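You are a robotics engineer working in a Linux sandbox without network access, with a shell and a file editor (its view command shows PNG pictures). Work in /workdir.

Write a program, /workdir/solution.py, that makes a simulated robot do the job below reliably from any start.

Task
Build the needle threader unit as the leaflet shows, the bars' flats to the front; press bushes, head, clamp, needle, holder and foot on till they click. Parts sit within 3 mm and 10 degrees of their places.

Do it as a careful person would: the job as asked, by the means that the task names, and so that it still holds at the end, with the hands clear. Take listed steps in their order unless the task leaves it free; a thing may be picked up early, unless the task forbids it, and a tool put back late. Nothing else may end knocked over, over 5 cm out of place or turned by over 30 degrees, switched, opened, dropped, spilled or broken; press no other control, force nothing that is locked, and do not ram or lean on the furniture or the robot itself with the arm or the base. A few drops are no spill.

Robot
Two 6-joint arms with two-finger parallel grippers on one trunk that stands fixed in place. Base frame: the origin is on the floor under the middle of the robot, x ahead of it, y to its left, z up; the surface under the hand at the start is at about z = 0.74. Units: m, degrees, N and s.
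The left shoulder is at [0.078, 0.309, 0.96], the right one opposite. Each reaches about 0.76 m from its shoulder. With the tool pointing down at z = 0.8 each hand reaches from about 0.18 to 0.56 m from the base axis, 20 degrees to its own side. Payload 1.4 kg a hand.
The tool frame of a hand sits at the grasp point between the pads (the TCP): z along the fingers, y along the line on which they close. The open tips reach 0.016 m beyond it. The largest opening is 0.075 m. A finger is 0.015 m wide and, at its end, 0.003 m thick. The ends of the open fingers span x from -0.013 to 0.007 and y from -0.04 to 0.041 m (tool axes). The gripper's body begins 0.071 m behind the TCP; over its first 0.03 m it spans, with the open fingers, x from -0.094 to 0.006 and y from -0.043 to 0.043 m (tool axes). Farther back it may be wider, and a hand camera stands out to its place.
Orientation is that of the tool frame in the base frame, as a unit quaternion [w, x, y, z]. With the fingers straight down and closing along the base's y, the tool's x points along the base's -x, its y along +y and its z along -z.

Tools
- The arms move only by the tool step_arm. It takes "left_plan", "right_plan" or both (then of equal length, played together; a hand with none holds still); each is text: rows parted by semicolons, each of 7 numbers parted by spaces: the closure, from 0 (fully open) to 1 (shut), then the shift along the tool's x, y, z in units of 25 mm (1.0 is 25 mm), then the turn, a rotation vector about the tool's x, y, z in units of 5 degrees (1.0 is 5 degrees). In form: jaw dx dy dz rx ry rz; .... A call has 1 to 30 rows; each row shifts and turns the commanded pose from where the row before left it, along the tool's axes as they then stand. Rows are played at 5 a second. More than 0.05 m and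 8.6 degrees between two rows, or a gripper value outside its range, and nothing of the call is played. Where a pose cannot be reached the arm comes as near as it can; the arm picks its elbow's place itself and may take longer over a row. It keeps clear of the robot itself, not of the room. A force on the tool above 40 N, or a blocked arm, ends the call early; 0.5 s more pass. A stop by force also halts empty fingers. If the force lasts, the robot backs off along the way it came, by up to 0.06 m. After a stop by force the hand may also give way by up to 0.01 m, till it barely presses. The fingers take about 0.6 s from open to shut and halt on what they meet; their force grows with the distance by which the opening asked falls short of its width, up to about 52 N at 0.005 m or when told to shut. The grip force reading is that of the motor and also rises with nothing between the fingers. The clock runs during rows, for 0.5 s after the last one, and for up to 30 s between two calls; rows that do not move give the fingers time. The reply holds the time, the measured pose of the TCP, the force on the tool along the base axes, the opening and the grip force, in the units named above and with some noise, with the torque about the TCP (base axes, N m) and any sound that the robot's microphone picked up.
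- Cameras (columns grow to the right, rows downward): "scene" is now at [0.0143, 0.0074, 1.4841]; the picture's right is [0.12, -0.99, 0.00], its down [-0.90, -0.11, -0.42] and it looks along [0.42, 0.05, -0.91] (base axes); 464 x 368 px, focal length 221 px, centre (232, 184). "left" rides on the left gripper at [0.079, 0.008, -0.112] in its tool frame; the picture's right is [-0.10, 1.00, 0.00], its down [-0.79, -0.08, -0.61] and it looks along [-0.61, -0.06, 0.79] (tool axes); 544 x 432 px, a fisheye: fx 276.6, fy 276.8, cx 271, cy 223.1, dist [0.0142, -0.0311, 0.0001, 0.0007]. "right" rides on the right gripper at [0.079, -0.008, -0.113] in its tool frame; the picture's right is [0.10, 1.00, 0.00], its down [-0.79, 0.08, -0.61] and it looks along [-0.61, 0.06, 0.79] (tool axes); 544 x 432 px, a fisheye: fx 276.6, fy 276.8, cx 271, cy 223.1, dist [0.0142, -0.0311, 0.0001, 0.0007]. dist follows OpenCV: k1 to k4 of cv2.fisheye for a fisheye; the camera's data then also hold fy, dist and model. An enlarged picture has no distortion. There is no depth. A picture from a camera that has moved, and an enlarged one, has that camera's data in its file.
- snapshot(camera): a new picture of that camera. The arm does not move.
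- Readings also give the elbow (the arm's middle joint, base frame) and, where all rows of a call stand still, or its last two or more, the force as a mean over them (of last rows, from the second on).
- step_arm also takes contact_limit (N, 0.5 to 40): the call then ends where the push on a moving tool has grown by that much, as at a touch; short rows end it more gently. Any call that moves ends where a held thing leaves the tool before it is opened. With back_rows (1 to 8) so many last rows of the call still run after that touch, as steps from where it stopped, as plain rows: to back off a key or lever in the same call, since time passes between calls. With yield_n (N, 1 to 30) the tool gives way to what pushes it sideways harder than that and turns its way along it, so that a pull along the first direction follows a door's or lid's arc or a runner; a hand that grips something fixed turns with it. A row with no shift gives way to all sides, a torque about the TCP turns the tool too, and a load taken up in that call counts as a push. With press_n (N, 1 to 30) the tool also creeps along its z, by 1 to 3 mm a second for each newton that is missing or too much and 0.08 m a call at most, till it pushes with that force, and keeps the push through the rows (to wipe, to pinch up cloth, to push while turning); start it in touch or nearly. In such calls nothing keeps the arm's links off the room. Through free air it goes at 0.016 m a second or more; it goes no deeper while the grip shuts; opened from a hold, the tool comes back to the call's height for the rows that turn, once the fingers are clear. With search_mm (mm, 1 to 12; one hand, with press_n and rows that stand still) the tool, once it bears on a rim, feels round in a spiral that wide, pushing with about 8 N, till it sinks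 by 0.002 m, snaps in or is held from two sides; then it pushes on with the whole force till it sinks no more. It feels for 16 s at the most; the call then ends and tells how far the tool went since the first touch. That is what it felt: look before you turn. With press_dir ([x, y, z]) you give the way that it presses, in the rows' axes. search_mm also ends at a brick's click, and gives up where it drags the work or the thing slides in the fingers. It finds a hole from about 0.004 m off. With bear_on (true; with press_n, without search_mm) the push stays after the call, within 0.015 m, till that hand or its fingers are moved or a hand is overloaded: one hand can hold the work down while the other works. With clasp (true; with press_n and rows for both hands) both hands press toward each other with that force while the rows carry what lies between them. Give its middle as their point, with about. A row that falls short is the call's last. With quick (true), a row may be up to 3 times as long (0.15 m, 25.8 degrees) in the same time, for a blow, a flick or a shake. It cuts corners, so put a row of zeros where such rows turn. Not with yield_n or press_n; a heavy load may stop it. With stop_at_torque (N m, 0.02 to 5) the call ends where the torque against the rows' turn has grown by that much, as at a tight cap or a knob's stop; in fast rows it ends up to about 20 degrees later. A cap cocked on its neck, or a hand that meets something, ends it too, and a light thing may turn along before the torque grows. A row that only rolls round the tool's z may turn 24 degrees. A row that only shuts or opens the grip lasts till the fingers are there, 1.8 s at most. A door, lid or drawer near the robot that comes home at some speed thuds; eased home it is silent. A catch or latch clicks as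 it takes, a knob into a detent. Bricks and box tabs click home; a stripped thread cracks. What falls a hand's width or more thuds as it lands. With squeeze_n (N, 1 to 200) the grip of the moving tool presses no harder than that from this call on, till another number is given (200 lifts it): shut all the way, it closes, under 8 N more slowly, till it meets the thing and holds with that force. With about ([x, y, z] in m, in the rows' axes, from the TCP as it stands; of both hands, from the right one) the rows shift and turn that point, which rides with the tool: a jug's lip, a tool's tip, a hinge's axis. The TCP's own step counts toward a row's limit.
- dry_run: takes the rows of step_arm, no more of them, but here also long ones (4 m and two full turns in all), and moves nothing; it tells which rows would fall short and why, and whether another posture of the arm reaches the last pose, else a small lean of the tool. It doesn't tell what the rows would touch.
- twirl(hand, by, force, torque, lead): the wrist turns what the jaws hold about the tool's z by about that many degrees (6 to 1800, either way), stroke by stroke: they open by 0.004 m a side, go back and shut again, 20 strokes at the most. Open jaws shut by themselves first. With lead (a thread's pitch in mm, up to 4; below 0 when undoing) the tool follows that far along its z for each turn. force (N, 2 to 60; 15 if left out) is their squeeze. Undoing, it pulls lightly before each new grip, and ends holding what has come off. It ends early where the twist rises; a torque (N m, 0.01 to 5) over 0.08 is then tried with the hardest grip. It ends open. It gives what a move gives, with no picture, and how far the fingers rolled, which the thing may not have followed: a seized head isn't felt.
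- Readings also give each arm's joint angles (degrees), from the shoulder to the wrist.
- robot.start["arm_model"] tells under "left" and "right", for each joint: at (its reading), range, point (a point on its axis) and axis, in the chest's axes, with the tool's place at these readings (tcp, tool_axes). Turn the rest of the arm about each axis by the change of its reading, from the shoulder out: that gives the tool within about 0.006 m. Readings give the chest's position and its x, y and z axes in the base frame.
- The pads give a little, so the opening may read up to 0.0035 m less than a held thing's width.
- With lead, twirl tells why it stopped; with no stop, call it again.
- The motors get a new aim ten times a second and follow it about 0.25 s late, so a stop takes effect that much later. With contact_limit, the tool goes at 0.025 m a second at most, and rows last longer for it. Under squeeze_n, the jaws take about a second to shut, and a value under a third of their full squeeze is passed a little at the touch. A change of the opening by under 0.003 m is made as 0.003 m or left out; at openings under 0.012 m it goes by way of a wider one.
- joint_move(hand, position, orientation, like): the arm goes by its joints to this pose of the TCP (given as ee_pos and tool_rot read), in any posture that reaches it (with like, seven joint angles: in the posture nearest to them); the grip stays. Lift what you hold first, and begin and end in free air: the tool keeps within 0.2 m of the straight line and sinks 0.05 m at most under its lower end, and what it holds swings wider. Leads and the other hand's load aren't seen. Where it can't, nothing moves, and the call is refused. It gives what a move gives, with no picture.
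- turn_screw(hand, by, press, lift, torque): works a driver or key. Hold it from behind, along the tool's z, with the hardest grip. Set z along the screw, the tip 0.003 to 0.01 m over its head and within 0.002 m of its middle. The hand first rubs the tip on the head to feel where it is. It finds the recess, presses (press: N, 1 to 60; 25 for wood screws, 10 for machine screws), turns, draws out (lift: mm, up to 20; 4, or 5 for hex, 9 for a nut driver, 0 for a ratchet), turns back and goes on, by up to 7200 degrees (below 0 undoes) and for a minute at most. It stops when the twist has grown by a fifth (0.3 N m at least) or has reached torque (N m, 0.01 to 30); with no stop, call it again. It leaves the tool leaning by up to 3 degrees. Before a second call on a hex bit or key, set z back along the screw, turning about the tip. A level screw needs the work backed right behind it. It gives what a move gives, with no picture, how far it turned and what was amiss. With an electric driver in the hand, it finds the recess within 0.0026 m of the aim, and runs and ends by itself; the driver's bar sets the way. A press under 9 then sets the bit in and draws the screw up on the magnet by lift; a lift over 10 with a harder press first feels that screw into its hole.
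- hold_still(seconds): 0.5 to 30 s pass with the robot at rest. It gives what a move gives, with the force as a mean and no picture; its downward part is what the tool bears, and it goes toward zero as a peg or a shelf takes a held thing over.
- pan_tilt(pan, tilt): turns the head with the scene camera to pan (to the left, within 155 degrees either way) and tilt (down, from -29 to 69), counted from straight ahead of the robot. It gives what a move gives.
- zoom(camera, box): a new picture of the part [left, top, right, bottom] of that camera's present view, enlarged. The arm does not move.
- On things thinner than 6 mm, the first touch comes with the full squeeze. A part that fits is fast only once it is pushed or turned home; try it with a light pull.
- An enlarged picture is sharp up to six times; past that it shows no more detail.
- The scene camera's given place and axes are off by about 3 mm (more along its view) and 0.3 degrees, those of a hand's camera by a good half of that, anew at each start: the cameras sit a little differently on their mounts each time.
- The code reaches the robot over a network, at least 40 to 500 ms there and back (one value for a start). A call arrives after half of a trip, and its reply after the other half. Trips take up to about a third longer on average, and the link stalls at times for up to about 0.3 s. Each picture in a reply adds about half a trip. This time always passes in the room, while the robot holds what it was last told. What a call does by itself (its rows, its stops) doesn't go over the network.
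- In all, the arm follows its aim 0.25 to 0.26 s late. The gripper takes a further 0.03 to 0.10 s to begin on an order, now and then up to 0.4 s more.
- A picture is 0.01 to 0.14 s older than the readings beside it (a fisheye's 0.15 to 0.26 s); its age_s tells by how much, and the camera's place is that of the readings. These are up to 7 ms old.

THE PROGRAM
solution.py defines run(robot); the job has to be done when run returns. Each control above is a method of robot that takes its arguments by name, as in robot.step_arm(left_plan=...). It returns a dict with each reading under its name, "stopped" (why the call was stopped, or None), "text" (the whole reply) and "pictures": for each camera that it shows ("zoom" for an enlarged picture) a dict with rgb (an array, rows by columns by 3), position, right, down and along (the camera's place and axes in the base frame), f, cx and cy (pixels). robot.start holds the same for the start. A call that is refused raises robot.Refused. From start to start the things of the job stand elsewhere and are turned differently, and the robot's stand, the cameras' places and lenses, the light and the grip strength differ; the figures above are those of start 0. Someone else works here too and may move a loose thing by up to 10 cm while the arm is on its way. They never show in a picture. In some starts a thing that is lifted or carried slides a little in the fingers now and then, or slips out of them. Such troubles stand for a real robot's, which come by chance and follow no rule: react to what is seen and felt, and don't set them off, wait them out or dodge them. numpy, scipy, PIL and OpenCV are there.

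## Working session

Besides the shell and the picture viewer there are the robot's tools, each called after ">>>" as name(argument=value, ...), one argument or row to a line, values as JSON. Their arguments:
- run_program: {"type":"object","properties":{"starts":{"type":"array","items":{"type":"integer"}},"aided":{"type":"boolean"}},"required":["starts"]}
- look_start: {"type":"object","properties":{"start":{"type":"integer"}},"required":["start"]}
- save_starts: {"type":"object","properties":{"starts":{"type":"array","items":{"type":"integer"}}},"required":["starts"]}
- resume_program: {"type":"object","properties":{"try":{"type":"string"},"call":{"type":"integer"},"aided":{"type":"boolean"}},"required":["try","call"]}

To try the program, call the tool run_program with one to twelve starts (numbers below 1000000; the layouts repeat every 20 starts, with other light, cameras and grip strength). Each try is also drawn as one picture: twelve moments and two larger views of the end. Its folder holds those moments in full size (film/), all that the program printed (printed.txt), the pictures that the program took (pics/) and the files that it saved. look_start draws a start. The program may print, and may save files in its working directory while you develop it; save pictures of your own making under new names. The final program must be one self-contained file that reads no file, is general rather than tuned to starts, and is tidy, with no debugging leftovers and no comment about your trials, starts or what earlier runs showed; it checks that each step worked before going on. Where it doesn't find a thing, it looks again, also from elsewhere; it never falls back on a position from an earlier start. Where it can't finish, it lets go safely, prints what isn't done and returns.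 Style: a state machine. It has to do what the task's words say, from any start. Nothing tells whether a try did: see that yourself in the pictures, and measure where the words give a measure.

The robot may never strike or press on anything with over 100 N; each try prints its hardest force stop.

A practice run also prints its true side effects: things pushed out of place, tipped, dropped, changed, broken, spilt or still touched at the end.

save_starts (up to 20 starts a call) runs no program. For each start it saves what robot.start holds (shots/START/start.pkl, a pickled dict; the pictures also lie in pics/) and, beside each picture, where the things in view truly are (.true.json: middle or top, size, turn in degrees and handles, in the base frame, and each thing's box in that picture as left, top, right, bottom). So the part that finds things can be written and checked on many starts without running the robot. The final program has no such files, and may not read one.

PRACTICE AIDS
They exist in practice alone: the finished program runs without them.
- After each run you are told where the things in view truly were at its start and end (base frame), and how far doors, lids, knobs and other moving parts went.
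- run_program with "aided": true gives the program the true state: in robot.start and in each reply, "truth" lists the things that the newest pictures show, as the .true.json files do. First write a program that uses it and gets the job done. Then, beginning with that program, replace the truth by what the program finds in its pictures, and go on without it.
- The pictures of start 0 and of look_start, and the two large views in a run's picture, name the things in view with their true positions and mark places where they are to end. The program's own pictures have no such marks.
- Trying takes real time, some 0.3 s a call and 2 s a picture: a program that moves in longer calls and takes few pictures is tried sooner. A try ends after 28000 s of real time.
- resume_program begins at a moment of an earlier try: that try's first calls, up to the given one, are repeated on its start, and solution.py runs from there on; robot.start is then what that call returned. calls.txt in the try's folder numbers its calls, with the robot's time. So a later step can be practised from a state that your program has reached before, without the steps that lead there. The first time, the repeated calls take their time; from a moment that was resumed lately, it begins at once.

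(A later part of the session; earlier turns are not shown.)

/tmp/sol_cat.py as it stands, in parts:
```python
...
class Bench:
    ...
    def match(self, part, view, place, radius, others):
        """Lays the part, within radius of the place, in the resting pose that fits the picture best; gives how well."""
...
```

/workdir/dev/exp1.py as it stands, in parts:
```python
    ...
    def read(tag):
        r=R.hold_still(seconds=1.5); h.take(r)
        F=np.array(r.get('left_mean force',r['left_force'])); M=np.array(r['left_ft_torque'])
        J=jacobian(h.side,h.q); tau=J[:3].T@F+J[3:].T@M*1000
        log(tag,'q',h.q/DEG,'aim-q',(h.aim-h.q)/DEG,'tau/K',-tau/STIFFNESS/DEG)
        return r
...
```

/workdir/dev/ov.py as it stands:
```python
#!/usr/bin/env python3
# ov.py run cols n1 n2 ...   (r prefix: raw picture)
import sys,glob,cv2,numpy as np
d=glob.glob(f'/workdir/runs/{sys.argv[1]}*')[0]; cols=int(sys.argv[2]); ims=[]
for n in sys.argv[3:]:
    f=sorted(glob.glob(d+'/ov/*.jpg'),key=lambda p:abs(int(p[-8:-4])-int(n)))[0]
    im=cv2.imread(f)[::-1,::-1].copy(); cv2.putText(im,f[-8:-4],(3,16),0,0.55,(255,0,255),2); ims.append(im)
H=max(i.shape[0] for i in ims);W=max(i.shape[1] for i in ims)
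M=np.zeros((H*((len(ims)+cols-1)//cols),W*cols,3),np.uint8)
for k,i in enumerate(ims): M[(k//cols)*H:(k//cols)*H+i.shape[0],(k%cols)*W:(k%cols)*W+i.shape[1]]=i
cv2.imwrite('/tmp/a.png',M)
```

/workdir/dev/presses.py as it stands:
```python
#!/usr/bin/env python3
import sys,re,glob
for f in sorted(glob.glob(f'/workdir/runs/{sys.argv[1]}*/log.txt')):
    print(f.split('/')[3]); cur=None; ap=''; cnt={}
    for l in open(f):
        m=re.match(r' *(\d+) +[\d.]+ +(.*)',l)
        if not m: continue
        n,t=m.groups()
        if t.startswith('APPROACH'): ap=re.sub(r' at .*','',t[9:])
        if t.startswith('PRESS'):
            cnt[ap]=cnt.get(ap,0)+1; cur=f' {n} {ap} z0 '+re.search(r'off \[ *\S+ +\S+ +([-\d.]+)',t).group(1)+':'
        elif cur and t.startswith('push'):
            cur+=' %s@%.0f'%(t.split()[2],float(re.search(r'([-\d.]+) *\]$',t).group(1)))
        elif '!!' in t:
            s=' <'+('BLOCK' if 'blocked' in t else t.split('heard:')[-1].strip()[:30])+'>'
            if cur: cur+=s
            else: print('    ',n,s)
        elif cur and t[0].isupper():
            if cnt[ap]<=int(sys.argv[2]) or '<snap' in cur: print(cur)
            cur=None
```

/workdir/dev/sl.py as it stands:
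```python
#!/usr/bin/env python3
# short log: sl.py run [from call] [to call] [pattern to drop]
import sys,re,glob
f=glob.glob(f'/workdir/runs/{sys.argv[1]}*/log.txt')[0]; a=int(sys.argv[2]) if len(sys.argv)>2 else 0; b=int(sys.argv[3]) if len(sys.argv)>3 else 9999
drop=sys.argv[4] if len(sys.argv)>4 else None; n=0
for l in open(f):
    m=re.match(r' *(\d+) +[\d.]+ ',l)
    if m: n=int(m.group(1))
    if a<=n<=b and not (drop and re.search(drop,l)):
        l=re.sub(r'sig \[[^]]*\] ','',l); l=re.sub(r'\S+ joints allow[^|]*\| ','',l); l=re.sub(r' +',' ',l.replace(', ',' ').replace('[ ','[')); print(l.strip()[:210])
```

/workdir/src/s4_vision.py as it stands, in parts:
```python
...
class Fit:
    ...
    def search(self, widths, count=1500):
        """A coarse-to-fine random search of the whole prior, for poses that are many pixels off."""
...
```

```bash
cd /workdir; python3 dev/summ.py 036_start316 short; python3 dev/summ.py 036_start301 short;  python3 dev/summ.py 036_start308 short
```

```text
036_start316 calls 917 real 2543
    67 front bush   l0>-15/25 r15>15/20  c180 n38  w w w back_off@111 back_off@139 w w w back_off@163 w w w back_off@186 w w w w <pop> <snap> <snap> rel@244
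   284 needle bar   r16>16/40 r0>0/40  c166 n55  w w w back_off@319 w w w back_off@334 w w w back_off@350 w w w back_off@370 w w w back_off@391 search@411 rel@447
   782 needle       r90>90/25  c52 n13  w w w back_off@813 <snap>
036_start301 calls 665 real 1861
   489 needle       l-90>-90/25  c95 n24  w w w back_off@529 w w w back_off@544 w w w back_off@559 w w w w <snap>
036_start308 calls 878 real 2243
   364 oil ring     r30>30/45  c37 n7  <pop> <snap> w w w
   607 clamp        r0>0/40  c140 n81  w w w back_off@644 w w w back_off@686 w w <snap>
```

```bash
cd /workdir; python3 dev/sl.py 036_start316 290 450 'nudge|alt |slide|fit [WZ]' | cut -c1-150 | head -120
```

```text
290 516.4 settle [0.9 0.1 -0.8 -0.1 0.2 -0.2] 0 -> [0.9 0.1 -0.8 -0.1 0.2 -0.2]
291 519.3 settle [-0.3 0.7 -1.1 0.1 0.2 0. ] 0 -> [-0.3 0.7 -1.1 0.1 0.2 0. ]
292 519.3 true needle bar [0.6 0.1 -0.4] yaw 0/-0 tilt 0/0
293 521.0 settle [-0.3 0.7 -0.7 0.2 0.2 -0. ] 1 -> [0.1 -0.5 -0.6 -0.2 0.1 0.6]
295 523.4 true needle bar [0.9 0.3 -0.4] yaw 0/-0 tilt 0/0
295 523.4 LIFT needle bar gap 5.8 off [ 71.93 -122.84 -25.8 ] tilt [-0.14 -0.32] yaw 0.0 hold [-0.48 0.12 -0.64 0.19 -0.07 0.7 ]
# real 830
296 527.5 CARRY needle bar gap 5.8 off [ 69.72 -123.76 9.85] tilt [0.45 -0.17] yaw -0.1
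298 532.6 true needle bar [1.3 0.3 -0.5] yaw 0/0 tilt 1/0
299 532.6 true needle bar [2.2 0.4 0.2] yaw 0/-0 tilt 1/2
# real 839
299 532.6 ALIGN needle bar gap 5.8 off [-5.07 0.33 90.65] tilt [0.78 0.34] yaw 0.0 hold [-1.68 -0.19 0.25 0.15 0.39 0.35]
302 538.6 settle [1.6 0.8 -1. 0.3 -0.4 0. ] 2 -> [0.3 -0.3 0.4 0.5 -0.3 -0.2]
303 538.6 true needle bar [1.9 0.9 -2.1] yaw 0/-0 tilt 1/1
312 551.0 settle [1. 0.2 -0.6 0.6 -0.7 0.3] 9 -> [0.4 0.4 -0. 0.5 -0.7 0.8]
313 551.0 true needle bar [2.2 0.8 -2.4] yaw 0/-1 tilt 1/1
313 551.0 settle [0.3 0.1 0.1 0.5 -0.7 0.8] 0 -> [0.3 0.1 0.1 0.5 -0.7 0.8]
313 551.0 ENGAGE needle bar gap 5.8 off [0.56 0.61 82.27] tilt [0.66 0.51] yaw -0.8
314 553.1 push depth 79.9 xy [0.3 -0.3] tilt [0.9 0.7] M [-0.03 0.04 0.01] F [-2.4 -2.7 2.7]
315 554.6 push depth 79.8 xy [0.4 -0.2] tilt [0.9 0.7] M [-0.07 0.11 0. ] F [-3.4 -2.5 3.2]
316 556.1 push depth 79.9 xy [0.4 0.2] tilt [0.8 0.7] M [-0.07 0.09 -0.01] F [-2. -2.8 4.3]
317 559.5 wiggle 0.5 depth 79.9 -> 79.8 [0.67 0.15 -0.12] F [-2.7 -2.1 4.1]
318 562.8 wiggle 1.2 depth 79.8 -> 80.0 [2.06 2.01 0.13] F [-2.3 -1.9 3.3]
319 566.1 wiggle 2 depth 80.0 -> 79.8 [0.36 0.09 -0.11] F [-2. -1.8 4. ]
319 566.1 BACK_OFF needle bar gap 5.8 off [4.17 2.69 79.85] tilt [0.44 0.57] yaw -0.9
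319 566.1 LIFT needle bar gap 5.8 off [4.17 2.69 79.85] tilt [0.44 0.57] yaw -0.9 hold [-2.78 -0.6 1.44 0.04 0.79 -0.19]
# real 886
320 568.6 CARRY needle bar gap 5.8 off [3.57 1.67 90.98] tilt [0.73 0.75] yaw -1.0
322 570.5 true needle bar [2. 0.9 0.2] yaw 1/1 tilt 0/2
323 570.5 true needle bar [2. 0.8 -1.9] yaw 1/0 tilt 0/0
# real 891
323 570.5 ALIGN needle bar gap 5.8 off [-2.89 -0.09 89.79] tilt [0.37 0.23] yaw 0.1 hold [-3.39 -0.79 1.93 0.15 0.86 -0.41]
326 576.6 settle [0.1 -1.5 -2.3 -0.1 0.1 -0.1] 2 -> [-0. 0.3 0. 0.6 0. -0.5]
327 576.6 true needle bar [1.5 0.6 -2. ] yaw 1/1 tilt 1/1
328 578.5 settle [-0.7 0.4 0.5 1. -0.4 -0.6] 1 -> [-0.2 0.2 -0.5 0.5 -0.4 -0.2]
328 578.5 ENGAGE needle bar gap 5.8 off [1.02 0.53 82.88] tilt [0.37 0.55] yaw 0.2
329 580.0 push depth 80.2 xy [0.9 -0.2] tilt [0.6 0.9] M [-0.02 0.11 0.01] F [-3. -2.3 2.4]
330 581.5 push depth 80.3 xy [0.4 0.7] tilt [0.6 0.9] M [-0.08 0.06 0.02] F [-2.5 -2.1 4.1]
331 583.0 push depth 80.2 xy [0.5 0.9] tilt [0.6 0.9] M [-0.07 0.1 0.01] F [-2.5 -2.3 4.9]
332 586.3 wiggle 0.5 depth 80.2 -> 79.8 [0.99 -0.73 -0.39] F [-3.5 -1.9 4. ]
333 589.6 wiggle 1.2 depth 79.8 -> 79.8 [0.44 0.33 0. ] F [-2.6 -1.6 3.9]
334 592.9 wiggle 2 depth 79.8 -> 80.2 [2. 3.23 0.31] F [-1.6 -1. 4.7]
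334 592.9 BACK_OFF needle bar gap 5.8 off [4.79 4.23 80.16] tilt [0.08 0.56] yaw 0.2
334 592.9 LIFT needle bar gap 5.8 off [4.79 4.23 80.16] tilt [0.08 0.56] yaw 0.2 hold [-3.03 -0.67 1.62 -0.11 1.3 -0.25]
# real 938
335 595.5 CARRY needle bar gap 5.8 off [4.24 2.93 91.04] tilt [0.3 0.7] yaw 0.1
337 597.4 true needle bar [2.5 1.5 -0. ] yaw 1/1 tilt 1/3
338 597.4 true needle bar [1.5 -0.1 -1. ] yaw 1/1 tilt 1/0
# real 944
338 597.4 ALIGN needle bar gap 5.8 off [0.07 2.06 90.81] tilt [-0.05 0. ] yaw 0.8 hold [-2.49 -0.47 0.88 -0.05 1.1 0.06]
341 603.4 settle [-0. -0.9 -1.2 0.1 0.1 -0.1] 2 -> [0.2 -0. 0.4 0.6 -0. -0.6]
342 603.4 true needle bar [1.7 0.4 -1.7] yaw 1/0 tilt 1/1
344 606.6 settle [0.1 0.9 -0.2 0.7 -0.1 -0.3] 2 -> [0. 0.3 -0.3 0.1 -0.1 0.8]
344 606.6 ENGAGE needle bar gap 5.8 off [0.8 0.43 82.7 ] tilt [0.06 0.15] yaw -0.8
345 608.1 push depth 80.3 xy [0.5 -0.2] tilt [0.3 0.4] M [-0.06 0.03 0. ] F [-0.3 -0.6 2. ]
346 609.6 push depth 80.2 xy [0.5 -0. ] tilt [0.4 0.4] M [-0.09 0.1 0.01] F [-2.7 -2.5 4. ]
347 611.1 push depth 80.3 xy [0.7 0. ] tilt [0.3 0.4] M [-0.08 0.14 0.01] F [-1.7 -1.3 4.1]
348 614.4 wiggle 0.5 depth 80.3 -> 80.2 [0.34 0.21 -0.11] F [-2.8 -2.5 3.8]
349 617.8 wiggle 1.2 depth 80.2 -> 80.1 [1.76 -0.06 -0.08] F [-2.5 -2.5 2.9]
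350 621.0 wiggle 2 depth 80.1 -> 80.2 [-0.08 0.56 0.06] F [-1.6 -1.6 2.4]
350 621.0 BACK_OFF needle bar gap 5.8 off [2.81 0.77 80.18] tilt [0.22 0.4 ] yaw -1.0
350 621.0 LIFT needle bar gap 5.8 off [2.81 0.77 80.18] tilt [0.22 0.4 ] yaw -1.0 hold [-3.03 -0.66 1.49 -0.06 1.16 -0.19]
# real 985
351 623.5 CARRY needle bar gap 5.8 off [2.11 0.86 92.97] tilt [0.38 0.51] yaw -0.9
353 625.5 true needle bar [1.5 -0. -0.7] yaw 1/1 tilt 0/1
354 625.5 true needle bar [1.6 -0. -1.8] yaw 1/0 tilt 0/0
# real 991
354 625.5 ALIGN needle bar gap 5.8 off [-1.37 2.06 90.68] tilt [0.24 -0.05] yaw 0.5 hold [-2.63 -0.5 0.89 -0.07 1.21 0.03]
358 632.7 settle [-0.1 -1.5 -1.4 0. 0.2 -0.3] 3 -> [-0.1 0.1 0.7 0.4 0. -0.4]
359 632.7 MOVED needle bar [2.9 1.1 -2.3] yaw 1/0 tilt 1/1 [401. -55. 924.]
364 639.9 settle [0.6 -0. 0.2 0.2 0.6 -0.1] 5 -> [-0.3 0.2 -0.1 0.4 0.8 -0.3]
364 639.9 ENGAGE needle bar gap 5.8 off [1.14 0.55 82.48] tilt [-0.81 0.44] yaw 0.3
365 641.4 push depth 80.2 xy [1.7 -0.8] tilt [-0.6 0.6] M [-0.01 0.03 -0.01] F [-0.5 -1.1 2.3]
366 642.9 push depth 80.0 xy [0.8 0.4] tilt [-0.5 0.7] M [-0.1 0.1 0.05] F [-2.9 -2.8 2.8]
367 644.4 push depth 80.0 xy [0.7 0.9] tilt [-0.6 0.6] M [-0.02 0.09 0.02] F [-1.5 -1.7 3.3]
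368 647.7 wiggle 0.5 depth 80.0 -> 80.2 [0.69 0.25 0.28] F [-2.2 -2.2 2.8]
369 651.1 wiggle 1.2 depth 80.2 -> 80.2 [0.57 0.04 -0. ] F [-1.4 -1.8 3.4]
370 654.4 wiggle 2 depth 80.2 -> 80.0 [1.4 2. -0.27] F [-1.5 -1.4 2.5]
370 654.4 BACK_OFF needle bar gap 5.8 off [3.82 3.15 79.99] tilt [-0.83 0.67] yaw 0.4
370 654.4 LIFT needle bar gap 5.8 off [3.82 3.15 79.99] tilt [-0.83 0.67] yaw 0.4 hold [-3.25 -0.72 1.61 0.21 0.6 -0.48]
# real 1044
371 656.9 CARRY needle bar gap 5.8 off [4.16 3.36 93.22] tilt [-0.61 0.7 ] yaw 0.3
373 658.8 true needle bar [1. 0. 0.] yaw 1/1 tilt 0/1
374 658.8 true needle bar [1. 0.1 -0.8] yaw 1/1 tilt 0/1
# real 1051
374 658.8 ALIGN needle bar gap 5.8 off [0.97 3.68 91.7 ] tilt [0.47 0.17] yaw 0.6 hold [-2.53 -0.43 0.64 0.04 1.1 -0.05]
378 666.1 settle [1.2 -0.4 -0.4 0.2 -0.4 0.1] 3 -> [0.3 -0.1 -0.8 0.4 -0.1 -0.1]
379 666.1 true needle bar [2.1 0.8 -2.1] yaw 0/-0 tilt 1/1
382 670.6 settle [0.4 1.2 -1.6 0.6 0. 0.2] 3 -> [-0.3 -0. -0.4 0.4 -0.2 0.6]
383 670.6 true needle bar [2.6 0.5 -1.8] yaw 0/-1 tilt 0/0
385 673.8 settle [-0.1 -0.6 -0.3 0.2 0. 0.7] 2 -> [0.1 -0.4 -0.5 0.1 0. 0.9]
385 673.8 ENGAGE needle bar gap 5.8 off [0.73 1.14 82.87] tilt [-0.01 0.07] yaw -0.9
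386 675.3 push depth 80.1 xy [0.7 0.6] tilt [0.3 0.3] M [-0.06 0.06 0.03] F [-1.9 -1.8 2.2]
387 676.8 push depth 80.1 xy [0.4 0.9] tilt [0.3 0.4] M [-0.06 0.08 0. ] F [-2.7 -3. 3.4]
388 678.4 push depth 80.2 xy [1.6 1. ] tilt [0.3 0.4] M [-0.1 0.15 0.02] F [-3.7 -2.4 3.4]
389 681.6 wiggle 0.5 depth 80.2 -> 80.4 [-0.15 0.64 0.14] F [-2.2 -2.9 4.1]
390 684.9 wiggle 1.2 depth 80.4 -> 80.3 [0.5 -0.32 -0.05] F [-1.9 -1.8 4.1]
391 688.2 wiggle 2 depth 80.3 -> 80.1 [0.15 0.41 -0.22] F [-3.3 -1.8 4.7]
391 688.2 BACK_OFF needle bar gap 5.8 off [2.32 1.64 80.09] tilt [0.18 0.5 ] yaw -0.9
391 688.2 LIFT needle bar gap 5.8 off [2.32 1.64 80.09] tilt [0.18 0.5 ] yaw -0.9 hold [-3.45 -0.78 1.67 0.14 0.8 -0.47]
# real 1106
392 690.7 CARRY needle bar gap 5.8 off [1.96 1.8 94.98] tilt [0.36 0.68] yaw -0.8
394 695.7 true needle bar [0.9 -0.2 0.1] yaw 0/1 tilt 1/0
395 695.7 true needle bar [1.1 0.2 -0.7] yaw 0/1 tilt 1/0
# real 1117
395 695.7 ALIGN needle bar gap 5.8 off [ 70.01 -122.13 6.53] tilt [0.46 0.03] yaw 0.7 hold [-2.08 -0.2 0.04 0.22 0.58 0.38]
398 701.8 settle [2. 0.8 -0. -0.1 -0.3 0.4] 2 -> [-0.3 0.1 -0. -0. 0.1 0.2]
399 701.8 true needle bar [0.3 0.6 0.2] yaw -1/-0 tilt 0/0
405 710.1 settle [-0.6 0.1 0.6 0.1 0. 0.3] 6 -> [0.2 -0.4 0.2 -0.3 -0.1 0.8]
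405 710.1 ENGAGE needle bar gap 5.8 off [ 73.59 -122.03 0.06] tilt [0.13 -0.33] yaw -0.8
406 711.6 push depth 22.9 xy [ 72.3 -122.7] tilt [0.6 -0.2] M [-0.06 0.05 0.01] F [-2.8 -1.8 2.5]
407 713.1 push depth 22.3 xy [ 72.1 -123.2] tilt [0.6 -0.1] M [-0.07 0.11 0.06] F [-2.7 -0.4 3.5]
408 714.6 push depth 16.3 xy [ 71.5 -123.3] tilt [1.1 0.2] M [-0.03 -0.11 0.02] F [-1.9 -1. 0.4]
408 714.6 INSERT needle bar gap 5.8 off [ 71.66 -123.26 -9.51] tilt [1.05 0.16] yaw -0.9
409 717.5 RELEASE needle bar gap 5.8 off [ 71.65 -123.32 -25.48] tilt [-0.27 0.06] yaw 0.2
# real 1153
411 722.3 SEARCH needle bar
# real 1153
411 722.3 PLAN needle bar
411 722.3 APPROACH needle bar right (0 40) (0 40) at [475. -179. 753.]
```

```bash
cd /workdir; python3 dev/sl.py 036_start316 284 328 'nudge|push|wiggle|settle' | cut -c1-230 | head -60; python3 dev/ov.py 036_start316 2 295 299 313 327
```

```text
284 503.5 fit Z all 0.59/1124 part 0.86/217 right [-0.2 -0.8 -0.1 0.1 -0.0 0.0] presser b [0.1 -0.1 0.2 -0.4 0.9 0.3]
284 503.5 true presser bar [-0.9 -0.5 -0.3] yaw -2/0 tilt 0/1
# real 801
284 503.5 CHOOSE presser bar
# real 801
284 503.5 PLAN needle bar
284 503.5 APPROACH needle bar right (16 40) (16 40) at [475. -179. 753.]
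288 512.8 fit W all 0.52/1842 part 0.59/208 right [-0.9 -0.0 0.0 -0.2 -0.0 0.2] presser b [-0.1 0.1 -2.3]
288 512.8 true needle bar [0.6 0.1 -0.4] yaw 0/-0 tilt 0/0
289 512.8 fit Z all 0.74/529 part 0.77/338 right [-0.0 -0.1 0.1 0.0 0.1 -0.0]
289 512.8 true needle bar [0.6 0.1 -0.4] yaw 0/-0 tilt 0/0
# real 813
289 512.8 GRASP needle bar
290 516.4 slide 20 miss [0.95 0.19 -0.76 -0.11 0.16 -0.18] F [-1.6 -1.7 0.3] gap 20.5
291 519.3 slide 15 miss [-0.27 0.67 -1.06 0.13 0.25 0.02] F [-1.5 0.1 -0.6] gap 20.5
292 519.3 fit Z all 0.73/469 part 0.71/379 right [0.4 -0.4 0.1 0.1 0.1 -0.0]
292 519.3 true needle bar [0.6 0.1 -0.4] yaw 0/-0 tilt 0/0
295 523.4 fit Z all 0.66/371 part 0.62/290 right [-0.1 -0.7 0.1 0.1 0.0 0.0] needle ba [-0.1 0.2 0.0 0.3 -0.1 0.0]
295 523.4 true needle bar [0.9 0.3 -0.4] yaw 0/-0 tilt 0/0
295 523.4 LIFT needle bar gap 5.8 off [ 71.93 -122.84 -25.8 ] tilt [-0.14 -0.32] yaw 0.0 hold [-0.48 0.12 -0.64 0.19 -0.07 0.7 ]
296 527.5 slide 37 miss [1.16 0.65 1.3 0.15 -0.59 0.07] F [2.1 0.5 -0.3] gap 5.8
# real 830
296 527.5 CARRY needle bar gap 5.8 off [ 69.72 -123.76 9.85] tilt [0.45 -0.17] yaw -0.1
298 532.6 fit W all 0.54/1852 part 0.58/260 right [0.2 1.6 -0.2 -0.0 0.0 -0.3] needle ba [0.0 -0.2 -0.0 0.2 -0.2 -0.1] presser b [0.1 0.2 2.0]
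298 532.6 true needle bar [1.3 0.3 -0.5] yaw 0/0 tilt 1/0
298 532.6 alt part 0.61/250 [-3.8 -1.5 -0.1 -0.3 1.2 -0.2]
299 532.6 fit Z all 0.57/1784 part 0.69/156 right [0.5 -0.2 0.3 -0.0 -0.1 0.0] needle ba [1.0 0.7 -0.0 -0.1 0.2 -0.2] presser b [0.1 0.1 -0.8]
299 532.6 true needle bar [2.2 0.4 0.2] yaw 0/-0 tilt 1/2
299 532.6 alt part 0.76/144 [2.6 1.2 1.0 0.3 -0.7 -0.2]
# real 839
299 532.6 ALIGN needle bar gap 5.8 off [-5.07 0.33 90.65] tilt [0.78 0.34] yaw 0.0 hold [-1.68 -0.19 0.25 0.15 0.39 0.35]
300 536.1 slide 9 miss [1.09 0.39 -0.02 0.34 -0.36 0.04] F [-0.7 1. 0.6] gap 5.8
303 538.6 fit Z all 0.57/1717 part 0.80/151 right [-0.3 -1.0 0.0 0.0 -0.0 0.1] needle ba [-1.0 -0.4 1.1 -0.1 0.4 -0.5] presser b [0.0 0.0 1.5]
303 538.6 true needle bar [1.9 0.9 -2.1] yaw 0/-0 tilt 1/1
303 538.6 alt part 0.79/152 [-1.6 -0.6 1.7 -0.2 0.7 -0.5]
313 551.0 fit Z all 0.58/1705 part 0.80/151 right [-0.1 -0.7 0.4 0.1 0.0 0.0] needle ba [-1.1 -0.4 1.2 -0.1 0.4 -0.5] presser b [0.0 0.0 1.6]
313 551.0 true needle bar [2.2 0.8 -2.4] yaw 0/-1 tilt 1/1
313 551.0 alt part 0.81/157 [-2.1 -0.7 2.3 -0.3 1.0 -0.6]
313 551.0 ENGAGE needle bar gap 5.8 off [0.56 0.61 82.27] tilt [0.66 0.51] yaw -0.8
319 566.1 BACK_OFF needle bar gap 5.8 off [4.17 2.69 79.85] tilt [0.44 0.57] yaw -0.9
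319 566.1 LIFT needle bar gap 5.8 off [4.17 2.69 79.85] tilt [0.44 0.57] yaw -0.9 hold [-2.78 -0.6 1.44 0.04 0.79 -0.19]
320 568.6 slide 13 miss [0.09 0.7 2.01 0.18 -0.29 0.07] F [-0.4 -0.6 -1.1] gap 5.8
# real 886
320 568.6 CARRY needle bar gap 5.8 off [3.57 1.67 90.98] tilt [0.73 0.75] yaw -1.0
322 570.5 fit W all 0.53/1768 part 0.65/251 right [-0.1 1.0 -0.6 -0.1 0.0 -0.1] needle ba [0.8 0.0 -0.9 0.6 -1.8 -0.2] presser b [0.1 0.0 2.9]
322 570.5 true needle bar [2. 0.9 0.2] yaw 1/1 tilt 0/2
322 570.5 alt part 0.66/256 [-3.9 -1.5 -0.8 -0.1 0.6 -0.4]
323 570.5 fit Z all 0.60/1765 part 0.79/152 right [0.3 0.1 0.3 0.0 -0.0 -0.0] needle ba [-1.7 -0.6 1.7 0.0 0.5 -0.8] presser b [0.1 0.1 -0.2]
323 570.5 true needle bar [2. 0.8 -1.9] yaw 1/0 tilt 0/0
323 570.5 alt part 0.85/150 [-3.4 -1.1 3.4 -0.4 1.7 -1.1]
# real 891
323 570.5 ALIGN needle bar gap 5.8 off [-2.89 -0.09 89.79] tilt [0.37 0.23] yaw 0.1 hold [-3.39 -0.79 1.93 0.15 0.86 -0.41]
324 574.0 slide 7 miss [0.47 -1.26 -1.29 -0.08 0.09 -0.09] F [0.2 0.3 0.4] gap 5.8
327 576.6 fit Z all 0.60/1716 part 0.82/155 right [-0.0 -0.5 0.1 0.1 -0.0 0.0] needle ba [-1.4 -0.5 1.4 -0.3 0.9 -0.6] presser b [0.1 0.1 1.3]
327 576.6 true needle bar [1.5 0.6 -2. ] yaw 1/1 tilt 1/1
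327 576.6 alt part 0.81/154 [-2.4 -0.8 2.4 -0.5 1.7 -0.6]
328 578.5 ENGAGE needle bar gap 5.8 off [1.02 0.53 82.88] tilt [0.37 0.55] yaw 0.2
```

View /tmp/a.png

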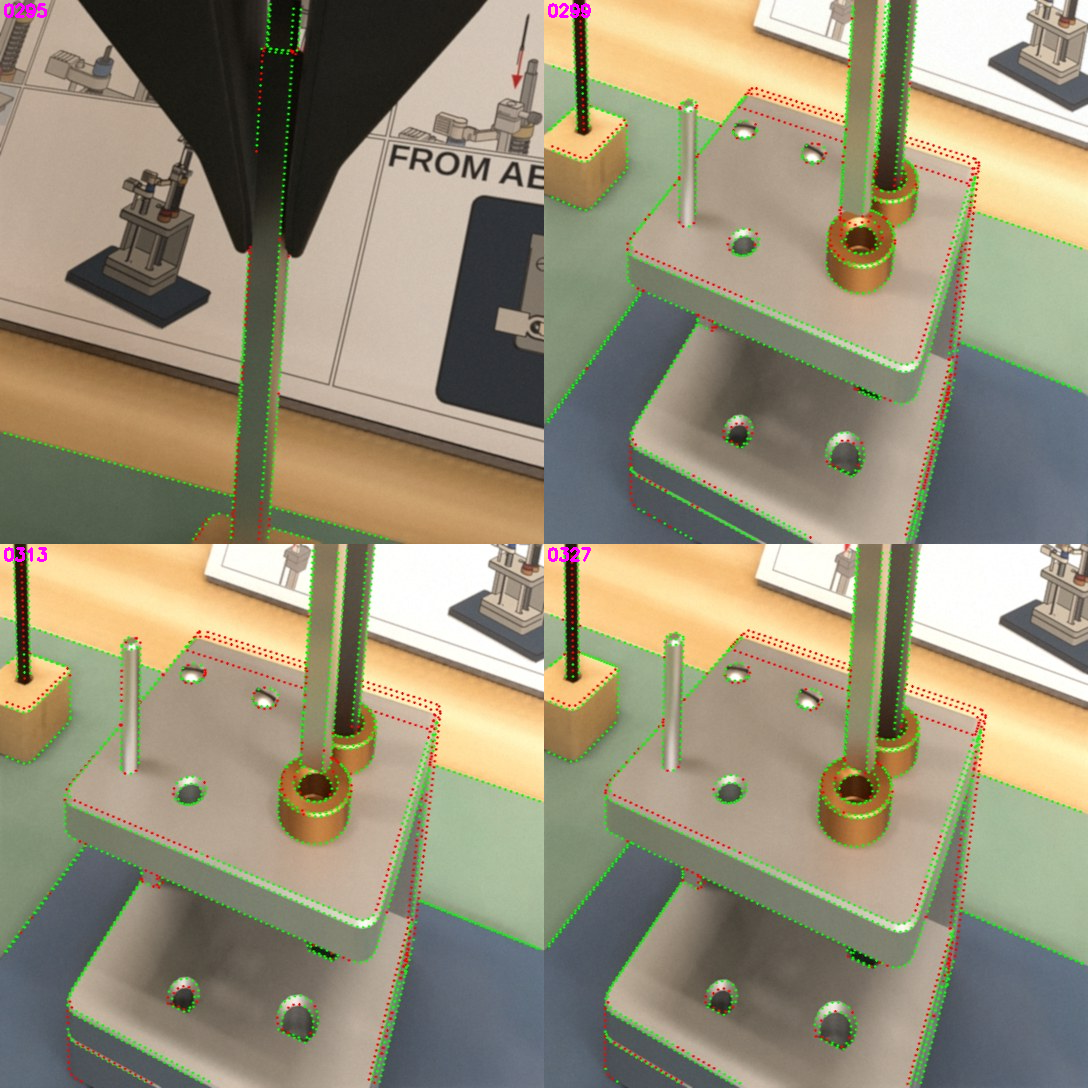

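```bash
cd /workdir; for a in "036_start316 67 247" "036_start301 505 585" "036_start308 620 750" "036_start316 795 835"; do echo "== $a"; python3 dev/sl.py $a 'nudge|alt |slide|fit [WZ]|settle|real|CARRY|LIFT|wiggle [01]' | grep -v '^[0-9]* [0-9.]* true' | awk '{ if ($3=="push") {p=$0} else { if (p!="") print substr(p,1,70); p=""; print } }' | cut -c1-150 | head -42; done
```

```text
== 036_start316 67 247
67 112.8 CHOOSE rear bush
67 112.8 PLAN front bush
67 112.8 APPROACH front bush left (0 25) (-15 25) at [502. 19. 753.]
74 136.1 IDENTIFY front bush
76 136.1 GRASP front bush
89 161.0 ALIGN front bush gap 14.8 off [-2.26 0.55 22.49] tilt [0.06 -0.16] yaw -14.6 hold [0.2 -0.16 0.39 -0.05 0.3 -3.12]
96 170.9 ENGAGE front bush gap 14.8 off [0.59 -0.32 13.21] tilt [-0.19 -0.71] yaw -15.8
99 175.4 push depth 4.6 xy [-0.9 0.1] tilt [0.3 -1.3] M [0.01 0.05 -0.
99 175.4 INSERT front bush gap 14.8 off [-0.95 0.08 4.65] tilt [0.33 -1.35] yaw -15.9
106 191.9 wiggle 2 depth 2.6 -> 2.7 [0.93 1.02 0.13] F [-3.3 3. 3.3]
106 191.9 PRESS front bush gap 14.8 off [0.05 0.95 2.71] tilt [-0.24 -0.51] yaw -15.2
110 198.8 push depth 2.9 xy [-0.6 0.1] tilt [-0.6 -0.9] M [-0.02 -0.14
111 198.8 BACK_OFF front bush gap 14.8 off [-0.36 0.27 3.02] tilt [-0.73 -0.94] yaw -16.2
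115 204.3 ALIGN front bush gap 14.8 off [-1.32 -0.1 20.6 ] tilt [0.23 -0.05] yaw -14.9 hold [0.22 -0.19 0.44 -0.25 0.22 -3.12]
130 223.2 ENGAGE front bush gap 14.8 off [0.8 -0.82 14.2 ] tilt [-0.29 -0.68] yaw -16.6
132 226.8 push depth 6.1 xy [-1. -0.3] tilt [0.3 -1.4] M [-0.03 0. 0.0
132 226.8 INSERT front bush gap 14.8 off [-1.04 -0.29 6.09] tilt [0.28 -1.38] yaw -16.7
134 231.2 PRESS front bush gap 14.8 off [-0.33 -0.44 3.36] tilt [-0.3 -0.08] yaw -15.3
138 238.8 push depth 2.8 xy [1.4 1.8] tilt [-0.9 -0.8] M [0.01 -0.08 0
139 238.8 BACK_OFF front bush gap 14.8 off [-0.33 0.27 3.12] tilt [-0.77 -0.74] yaw -15.8
143 244.2 ALIGN front bush gap 14.8 off [-0.56 0.92 19.82] tilt [0.29 -0.46] yaw -15.0 hold [0.19 -0.22 0.39 -0.24 0.3 -3.72]
148 252.0 ENGAGE front bush gap 14.8 off [0.65 -0.99 12.95] tilt [0.18 -0.48] yaw -16.6
151 256.5 push depth 3.7 xy [-1.8 -1.2] tilt [0.8 -1.2] M [0. 0.05 -0.
151 256.5 INSERT front bush gap 14.8 off [-1.84 -1.22 3.75] tilt [0.79 -1.19] yaw -16.9
158 273.3 wiggle 2 depth 2.7 -> 2.7 [0.23 0.24 -0.07] F [-3. 2.6 3.8]
158 273.3 PRESS front bush gap 14.8 off [-0.67 -0.62 2.67] tilt [0.01 -0.25] yaw -15.3
162 281.4 push depth 3.0 xy [-1.2 -1.2] tilt [-0.2 -0.7] M [-0.05 -0.1
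163 281.4 BACK_OFF front bush gap 14.8 off [-0.25 0.33 3.07] tilt [-0.32 -0.89] yaw -14.5
167 286.8 ALIGN front bush gap 14.8 off [-0.2 -0.28 19.14] tilt [0.22 -0.19] yaw -16.2 hold [0.09 -0.2 0.54 -0.35 0.21 -3.7 ]
173 294.6 ENGAGE front bush gap 14.8 off [0.67 -0.87 13.59] tilt [0.21 -0.04] yaw -14.5
174 296.7 push depth 5.9 xy [-1.3 -0.7] tilt [0.7 -0.8] M [0. 0.02 -0.
174 296.7 INSERT front bush gap 14.8 off [-1.32 -0.72 5.87] tilt [0.7 -0.75] yaw -14.7
181 313.4 wiggle 2 depth 2.9 -> 2.7 [-1.14 -1.22 -0.21] F [-3.1 4.5 2.9]
181 313.4 PRESS front bush gap 14.8 off [-1.41 -0.68 2.68] tilt [0.12 -0.24] yaw -15.3
185 321.6 push depth 3.2 xy [-0.9 -0.2] tilt [-0.4 -0.8] M [-0.03 -0.0
186 321.6 BACK_OFF front bush gap 14.8 off [-0.35 0.34 3.28] tilt [-0.4 -0.92] yaw -15.7
190 327.0 ALIGN front bush gap 14.8 off [1.47 0.64 22.45] tilt [0.19 0.16] yaw -15.0 hold [0.27 -0.24 0.4 -0.46 0.05 -3.46]
200 340.6 ENGAGE front bush gap 14.8 off [0.98 -0.75 13.95] tilt [0.55 -0.09] yaw -16.3
203 345.1 push depth 7.2 xy [-0.2 0.2] tilt [1.1 -0.7] M [0. -0.01 0.0
204 348.4 INSERT front bush gap 14.8 off [-0.65 0.1 3.91] tilt [1.62 -1.05] yaw -16.3
211 365.1 wiggle 2 depth 3.2 -> 3.1 [1.46 1.4 -0.08] F [-3.1 3.6 2.1]
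211 365.1 PRESS front bush gap 14.8 off [0.28 0.51 3.08] tilt [0.35 -0.25] yaw -15.0
== 036_start301 505 585
513 892.0 ALIGN needle gap 0.7 off [-1.25 0.04 22.67] tilt [0.43 -0.21] yaw -0.0 hold [-0.05 -0.54 0.09 -0.16 0.72 0.25]
523 904.5 ENGAGE needle gap 0.7 off [0.26 -1.02 11.62] tilt [0. -0.04] yaw -1.8
526 908.6 push depth 8.7 xy [0.7 0. ] tilt [0.4 -0.2] M [0.02 -0.02 0.
529 918.2 wiggle 2 depth 8.7 -> 8.7 [-0.03 -0.13 0. ] F [-1.7 1.4 5. ]
529 918.2 BACK_OFF needle gap 0.7 off [0.51 -1.76 8.69] tilt [0.84 -0.08] yaw -1.8
533 922.3 ALIGN needle gap 0.7 off [0.19 -0.89 23.06] tilt [-0.18 0.01] yaw -0.3 hold [0.03 -0.65 0.2 -0. 0.59 0.25]
538 929.1 ENGAGE needle gap 0.7 off [0.31 -1.12 12.81] tilt [0.04 0.12] yaw -0.1
541 933.7 push depth 8.7 xy [0.5 0.5] tilt [0.5 -0.2] M [0.04 0.07 0. 
544 943.2 wiggle 2 depth 8.8 -> 8.9 [0.26 0.34 0.12] F [-2.2 1.6 4.4]
544 943.2 BACK_OFF needle gap 0.7 off [0.03 -1.66 8.92] tilt [0.94 0.13] yaw -0.1
548 947.4 ALIGN needle gap 0.7 off [0.37 -0.07 21.97] tilt [0.38 -0.21] yaw 0.1 hold [0.02 -0.61 0.16 -0.05 0.76 0.25]
553 954.4 ENGAGE needle gap 0.7 off [0.61 -0.74 12.69] tilt [0.05 0.22] yaw -0.2
556 958.5 push depth 8.8 xy [0.4 -0.2] tilt [0.7 0. ] M [0.06 0. 0.03]
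559 968.0 wiggle 2 depth 8.9 -> 8.8 [0.5 0.85 -0.08] F [-3.1 1.8 3.6]
559 968.0 BACK_OFF needle gap 0.7 off [0.55 -1.74 8.84] tilt [0.78 0.23] yaw -0.2
563 972.2 ALIGN needle gap 0.7 off [0.9 0.13 23.28] tilt [-0.14 0.05] yaw 0.2 hold [0.09 -0.62 0.17 -0.07 0.69 0.25]
567 978.3 ENGAGE needle gap 0.7 off [-0.01 -0.64 11.93] tilt [0.03 0.25] yaw 0.0
570 982.4 push depth 7.3 xy [0.4 1.4] tilt [0.6 -0.1] M [-0.02 0.04 0.
571 985.6 INSERT needle gap 0.7 off [0.25 1.31 3.42] tilt [1.19 -0.39] yaw 0.3
578 1001.2 wiggle 2 depth 3.2 -> 3.3 [-0.4 -0.45 0.08] F [-2.2 1.1 3.1]
578 1001.2 PRESS needle gap 0.7 off [0.83 1.27 3.32] tilt [-0.09 0.5 ] yaw 0.4
579 1002.6 push depth 3.1 xy [1.1 2.5] tilt [-0.2 0.3] M [-0.04 -0.01 
580 1004.1 !! step_arm None heard: snap
581 1005.3 push depth 2.3 xy [0.4 3. ] tilt [0.1 0.4] M [0.02 0.01 0.0
581 1005.3 RELEASE needle gap 0.7 off [0.32 2.29 2.26] tilt [0.09 0.42] yaw 0.5
583 1009.9 CHECK needle
584 1009.9 CHOOSE needle
584 1009.9 PLAN holder
584 1009.9 APPROACH holder left (0 25) (0 25) at [344. -92. 764.]
== 036_start308 620 750
630 1064.1 ALIGN clamp gap 25.2 off [-0.4 0.91 21.63] tilt [-0.08 -0.19] yaw 0.3 hold [0.54 0.27 0.45 0.12 -0.01 0.67]
638 1074.9 ENGAGE clamp gap 25.2 off [-0. -0.3 12.16] tilt [-0.24 -0. ] yaw -1.1
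641 1079.3 push depth 8.9 xy [0.6 0.2] tilt [-0.1 0.1] M [0.02 0.04 0.
644 1088.9 wiggle 2 depth 9.0 -> 9.0 [0.02 0.16 0.02] F [-1.8 -0.8 4.7]
644 1088.9 BACK_OFF clamp gap 25.2 off [2.89 0.19 8.98] tilt [-0.64 0.06] yaw -1.3
648 1093.3 ALIGN clamp gap 25.2 off [-0.29 0.41 22.49] tilt [-0.14 -0.06] yaw -0.3 hold [0.53 0.27 0.47 0.09 0.01 0.37]
680 1132.9 ENGAGE clamp gap 25.2 off [0.98 -0.01 12.69] tilt [-0.77 0.02] yaw -0.2
683 1137.0 push depth 8.7 xy [-1.1 -1. ] tilt [-0.4 0.4] M [0.02 0.03 
686 1146.6 wiggle 2 depth 8.8 -> 8.9 [2.04 0.07 0.1 ] F [-2.8 -1.6 2.9]
686 1146.6 BACK_OFF clamp gap 25.2 off [2.94 -0.56 8.93] tilt [-1.07 0.25] yaw -0.5
690 1151.0 ALIGN clamp gap 25.2 off [0.34 -0.46 19.91] tilt [0.23 -0.2 ] yaw -0.3 hold [0.53 0.24 0.47 0.09 0.2 0.55]
734 1203.2 ENGAGE clamp gap 25.2 off [-0.1 0.37 11.47] tilt [-0.62 -0.39] yaw 1.2
737 1207.4 push depth 9.1 xy [-1.1 1.3] tilt [-0.6 -0.3] M [0.04 0.05 
739 1213.8 INSERT clamp gap 25.2 off [-1.26 0.77 3.18] tilt [-0.35 0.14] yaw 1.3
741 1217.5 PRESS clamp gap 25.2 off [0.1 0.09 1.96] tilt [-0.4 -0.11] yaw 0.2
742 1219.3 push depth 0.9 xy [-2.6 0.8] tilt [-0.4 -0.2] M [0.05 0. 0.
743 1221.1 !! step_arm None heard: snap
744 1222.7 push depth 0.8 xy [-0.4 -1.1] tilt [-0.6 -0.1] M [0. 0.12 -
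744 1222.7 RELEASE clamp gap 25.2 off [0.1 -1. 0.83] tilt [-0.6 -0.14] yaw 0.3
746 1227.5 CHECK clamp
747 1227.5 CHOOSE clamp
747 1227.5 PLAN needle
747 1227.5 APPROACH needle right (0 40) (0 40) at [384. -127. 748.]
== 036_start316 795 835
798 1482.6 ALIGN needle gap 0.7 off [-0.97 -1. 25.43] tilt [0.15 -0.15] yaw 0.0 hold [-0.1 -0.11 -0.04 0.22 0.76 0.2 ]
807 1496.3 ENGAGE needle gap 0.7 off [0.43 0.79 12.05] tilt [0.55 -0.31] yaw 0.4
810 1500.8 push depth 8.5 xy [-0. 0.5] tilt [1. 0.] M [-0.05 -0.04 0.0
813 1510.7 wiggle 2 depth 8.5 -> 8.6 [-0.19 0.68 0.13] F [-3.1 -1.3 3.3]
813 1510.7 BACK_OFF needle gap 0.7 off [0.12 2.34 8.59] tilt [1.13 -0.2 ] yaw 0.5
817 1515.1 ALIGN needle gap 0.7 off [0.98 -0.95 19.62] tilt [-0.07 0.1 ] yaw -0.2 hold [-0.04 -0.12 -0.05 0.22 0.7 0.2 ]
825 1525.5 ENGAGE needle gap 0.7 off [0.26 0.47 12.9 ] tilt [0.62 -0.18] yaw -1.1
827 1529.1 push depth 4.5 xy [0.1 -0.7] tilt [1.7 0.4] M [-0.01 -0.01 
827 1529.1 INSERT needle gap 0.7 off [-0.14 -0.45 4.46] tilt [1.67 0.44] yaw -1.2
828 1531.4 PRESS needle gap 0.7 off [0.3 0.07 3.26] tilt [-0.18 -0.39] yaw -0.2
829 1533.0 push depth 3.1 xy [0.5 -0.4] tilt [-0.2 -0.2] M [0.06 -0.02
830 1534.6 !! step_arm None heard: snap | stops so far: 1 the hardest at 40 N
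831 1535.9 push depth 2.1 xy [0.6 -1.4] tilt [0. -0.2] M [-0.01 -0.06 
831 1535.9 RELEASE needle gap 0.7 off [0.39 -1.14 2.11] tilt [0.03 -0.22] yaw -0.4
833 1540.5 CHECK needle
834 1540.5 CHOOSE needle
834 1540.5 PLAN holder
834 1540.5 APPROACH holder right (0 25) (0 25) at [344. -244. 761.]
```

```bash
cd /workdir; python3 dev/sl.py 036_start316 106 247 'nudge|alt |slide|fit [WZ]|settle|real|CARRY|LIFT|wiggle|true|ENGAGE|INSERT|ALIGN' | awk '/PRESS/{p=1} /BACK_OFF|RELEASE/{p=0; print} p' | cut -c1-150 | head -50; grep -n "40 N\|force stop\|stopped" runs/036_start316/log.txt | head -3 | cut -c1-250; python3 dev/presses.py 036_start316 107 2>&1 | tail -12
```

```text
106 191.9 PRESS front bush gap 14.8 off [0.05 0.95 2.71] tilt [-0.24 -0.51] yaw -15.2
107 193.4 push depth 2.0 xy [-0.9 -0.3] tilt [-0.3 -0.6] M [0.05 -0.12 -0.03] F [0.5 -1.9 12.3]
108 195.2 push depth 1.0 xy [-1.2 0.7] tilt [-0.3 -0.9] M [0.02 -0.25 0.07] F [-1.8 0.3 11.7]
109 197.5 push depth 0.8 xy [-0.7 0.8] tilt [-0.4 -1. ] M [0.02 -0.33 0.07] F [-2.3 -0.3 13.7]
110 198.8 push depth 2.9 xy [-0.6 0.1] tilt [-0.6 -0.9] M [-0.02 -0.14 0.06] F [-2.1 1.8 4.4]
111 198.8 BACK_OFF front bush gap 14.8 off [-0.36 0.27 3.02] tilt [-0.73 -0.94] yaw -16.2
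134 231.2 PRESS front bush gap 14.8 off [-0.33 -0.44 3.36] tilt [-0.3 -0.08] yaw -15.3
135 232.9 push depth 2.1 xy [-1.4 -0.4] tilt [-0.2 -0.3] M [0.02 -0.08 -0.01] F [0.5 -2.2 12.3]
136 234.8 push depth 1.3 xy [-1.3 1.1] tilt [-0.2 -0.6] M [0.04 -0.24 0.06] F [-1.8 0.3 12.2]
137 237.5 push depth 1.0 xy [-1.5 0.1] tilt [-0.7 -0.9] M [0. -0.28 0.12] F [-1.7 0. 14.9]
138 238.8 push depth 2.8 xy [1.4 1.8] tilt [-0.9 -0.8] M [0.01 -0.08 0.08] F [-3.4 1.8 1.5]
139 238.8 BACK_OFF front bush gap 14.8 off [-0.33 0.27 3.12] tilt [-0.77 -0.74] yaw -15.8
158 273.3 PRESS front bush gap 14.8 off [-0.67 -0.62 2.67] tilt [0.01 -0.25] yaw -15.3
159 275.0 push depth 1.6 xy [-1.5 -0.1] tilt [0.2 -0.5] M [0.07 -0.13 0.02] F [-0.4 0.5 13. ]
160 276.9 push depth 1.1 xy [-1.7 0.5] tilt [0.3 -0.9] M [-0.01 -0.32 0.12] F [-2.6 1.6 12.4]
161 279.6 push depth 1.0 xy [-2.4 -0.5] tilt [0.1 -1. ] M [-0.04 -0.27 0.09] F [-2.9 1. 14.8]
162 281.4 push depth 3.0 xy [-1.2 -1.2] tilt [-0.2 -0.7] M [-0.05 -0.13 0.07] F [-2.3 1.1 4.5]
163 281.4 BACK_OFF front bush gap 14.8 off [-0.25 0.33 3.07] tilt [-0.32 -0.89] yaw -14.5
181 313.4 PRESS front bush gap 14.8 off [-1.41 -0.68 2.68] tilt [0.12 -0.24] yaw -15.3
182 315.4 push depth 1.5 xy [-2.6 -0.4] tilt [0.2 -0.6] M [0.05 -0.14 0.05] F [-1.2 0.7 12.8]
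183 317.2 push depth 1.2 xy [-1.9 -0.1] tilt [0. -0.7] M [-0.02 -0.29 0.08] F [-1.8 0. 14.8]
184 319.9 push depth 0.9 xy [-1.9 0. ] tilt [-0.2 -1. ] M [-0.02 -0.29 0.1 ] F [-2.3 0.9 14.1]
185 321.6 push depth 3.2 xy [-0.9 -0.2] tilt [-0.4 -0.8] M [-0.03 -0.08 0.04] F [-3. 2.6 1.2]
186 321.6 BACK_OFF front bush gap 14.8 off [-0.35 0.34 3.28] tilt [-0.4 -0.92] yaw -15.7
211 365.1 PRESS front bush gap 14.8 off [0.28 0.51 3.08] tilt [0.35 -0.25] yaw -15.0
212 366.7 push depth 1.6 xy [-1.7 -0.1] tilt [0.5 -0.5] M [0.05 -0.17 0.03] F [-2.6 0.6 12.7]
213 368.7 push depth 1.4 xy [-1.6 0. ] tilt [0.6 -0.8] M [-0.03 -0.31 0.07] F [-2.5 1.5 15. ]
214 370.9 !! step_arm stopped in row 8 (left hand): the force on the tool passed its limit at 40 N (the readings are from after the stop); the command
217 372.9 RELEASE front bush gap 14.8 off [-0.39 0.42 1.49] tilt [-0.03 -0.93] yaw -14.1
240 418.5 PRESS front bush gap 14.8 off [0.67 -1.01 1.05] tilt [-0.09 -0.04] yaw -0.5
241 420.1 push depth 0.6 xy [1.2 -1.2] tilt [-0.1 0.1] M [-0.01 0.01 -0.01] F [-0.1 -0.1 11. ]
242 421.9 push depth 0.4 xy [0.9 -1.1] tilt [-0. 0.] M [0.01 -0.06 -0.01] F [-1.2 -1.2 13.7]
243 424.2 !! step_arm None heard: snap | stops so far: 1 the hardest at 40 N
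243 424.2 push depth -0.6 xy [0.8 -0.6] tilt [-0.1 0.1] M [0.12 0.01 0.03] F [0.1 0.2 14.9]
244 425.5 push depth -0.1 xy [0.7 -0.9] tilt [-0.1 0. ] M [0.06 -0.02 0.01] F [-1.8 -0.4 0.9]
244 425.5 RELEASE front bush gap 14.8 off [0.75 -0.86 -0.13] tilt [-0.06 0.03] yaw -0.5
316: 214  370.9    !! step_arm stopped in row 8 (left hand): the force on the tool passed its limit at 40 N (the readings are from after the stop); the commanded pose is now the measured one left joints allow a turn about the tool's z of: [160.0, -80
321: 218  374.9    !! step_arm None left joints allow a turn about the tool's z of: [160.0, -80.0] | heard: snap | stops so far: 1, the hardest at 40 N
359: 243  424.2    !! step_arm None right joints allow a turn about the tool's z of: [100.0, -140.0] | heard: snap | stops so far: 1, the hardest at 40 N
 106 front bush left (0, 25) (-15, 25) z0 2.71: 2.0@12 1.0@12 0.8@14 2.9@4
 134 front bush left (0, 25) (-15, 25) z0 3.36: 2.1@12 1.3@12 1.0@15 2.8@2
 158 front bush left (0, 25) (-15, 25) z0 2.67: 1.6@13 1.1@12 1.0@15 3.0@4
 181 front bush left (0, 25) (-15, 25) z0 2.68: 1.5@13 1.2@15 0.9@14 3.2@1
 211 front bush left (0, 25) (-15, 25) z0 3.08: 1.6@13 1.4@15 <pop | stops so far: 1, the har>
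     218  <snap | stops so far: 1, the ha>
 240 front bush right (15, 20) (15, 20) z0 1.05: 0.6@11 0.4@14 <snap | stops so far: 1, the ha> -0.6@15 -0.1@1
 739 head right (90, 20) (90, 20) z0 6.21: 5.3@7 3.1@10 <snap | stops so far: 1, the ha> -1.3@8 -0.9@2
 775 clamp right (0, 25) (0, 25) z0 2.18: 1.5@11 1.1@13 <snap | stops so far: 1, the ha> 0.0@9 0.5@1
 828 needle right (90, 25) (90, 25) z0 3.26: 3.1@6 <snap | stops so far: 1, the ha> 1.9@9 2.1@0
 877 holder right (0, 25) (0, 25) z0 6.07: 5.1@9 <snap | stops so far: 1, the ha> -1.0@10 -0.7@2
 909 foot right (0, 25) (0, 25) z0 2.31: 1.3@7 <snap | stops so far: 1, the ha> 0.1@13 0.6@4
```

```bash
cd /workdir; cat > dev/stuck.py <<'E'
import sys,re,glob
G={'rear bush':9,'front bush':9,'presser bar':78,'needle bar':78,'shaft':70,'presser spring':86.5,'return spring':47.5,'oil ring':52.5,'lever':25.5,'presser collar':52.5,'stop collar':17.5,'head':8.5,'clamp':8.5,'needle':7.7,'holder':8.5,'foot':5.5}
R={}
for f in sorted(sum((glob.glob(f'/workdir/runs/{p}*/log.txt') for p in sys.argv[1:]),[])):
    L=open(f).read().split('\n'); part=None
    for i,l in enumerate(L):
        m=re.match(r' *(\d+) +[\d.]+ ENGAGE (.*) gap',l)
        if m:
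            part=m.group(2); d=[]; j=i+1
            while j<len(L) and not re.match(r' *\d+ +[\d.]+ [A-Z_]{4,}',L[j]):
                w=re.search(r'wiggle 0.5 depth ([-\d.]+)',L[j])
                if w: d.append(float(w.group(1)))
                j+=1
            nxt=L[j].split()[2] if j<len(L) and L[j] else ''
            R.setdefault(part,[]).append((f.split('/')[3][-3:],round(d[0]-G[part],1) if d else None,nxt))
for p in G:
    r=R.get(p,[]); print(p,len(r),' '.join(f"{a}:{d}{'X' if n=='BACK_OFF' else 'P' if n=='PRESS' else ''}" for a,d,n in r if d is not None))
E
python3 dev/stuck.py 033 034 035 036
```

```text
rear bush 13 304:-2.1 308:-1.5 312:-1.0 314:-1.3 317:-2.1
front bush 18 208:-1.7P 208:-1.6P 301:-1.6 308:-1.8 316:-1.8 317:-1.9
presser bar 11 302:-1.7 310:-2.4 316:-2.1
needle bar 17 302:-2.2 312:-1.6 316:1.9X 316:2.2X 316:2.3X 316:2.0X 316:2.2X
shaft 11 304:-2.5 308:-1.1 316:-2.3
presser spring 11 
return spring 11 
oil ring 11 
lever 11 
presser collar 11 
stop collar 11 
head 12 301:-1.9 302:-0.8P 304:-2.3 308:-1.5P 309:-1.6 310:-1.8P 311:-2.1P 312:-1.8P 314:-2.1P 316:-1.9P 317:0.1X 317:-2.1P
clamp 14 301:-1.3 302:-0.5 304:-1.9 308:0.4X 308:0.2X 308:0.6 309:-0.1X 316:-0.9
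needle 15 301:1.0X 301:1.0X 301:1.1X 301:-0.4 302:-0.8 310:-1.2 312:-0.1 314:-0.5 316:0.8X 317:-0.8
holder 12 301:-1.8P 302:-0.5X 302:-0.8P 304:-1.8P 308:-0.4P 310:-1.9 311:-2.3P 312:-0.9P 314:-2.0P 316:-2.3P 317:-2.1
foot 11 301:-1.0 304:-2.3 309:-1.4 310:-1.3P 312:-1.1P
```

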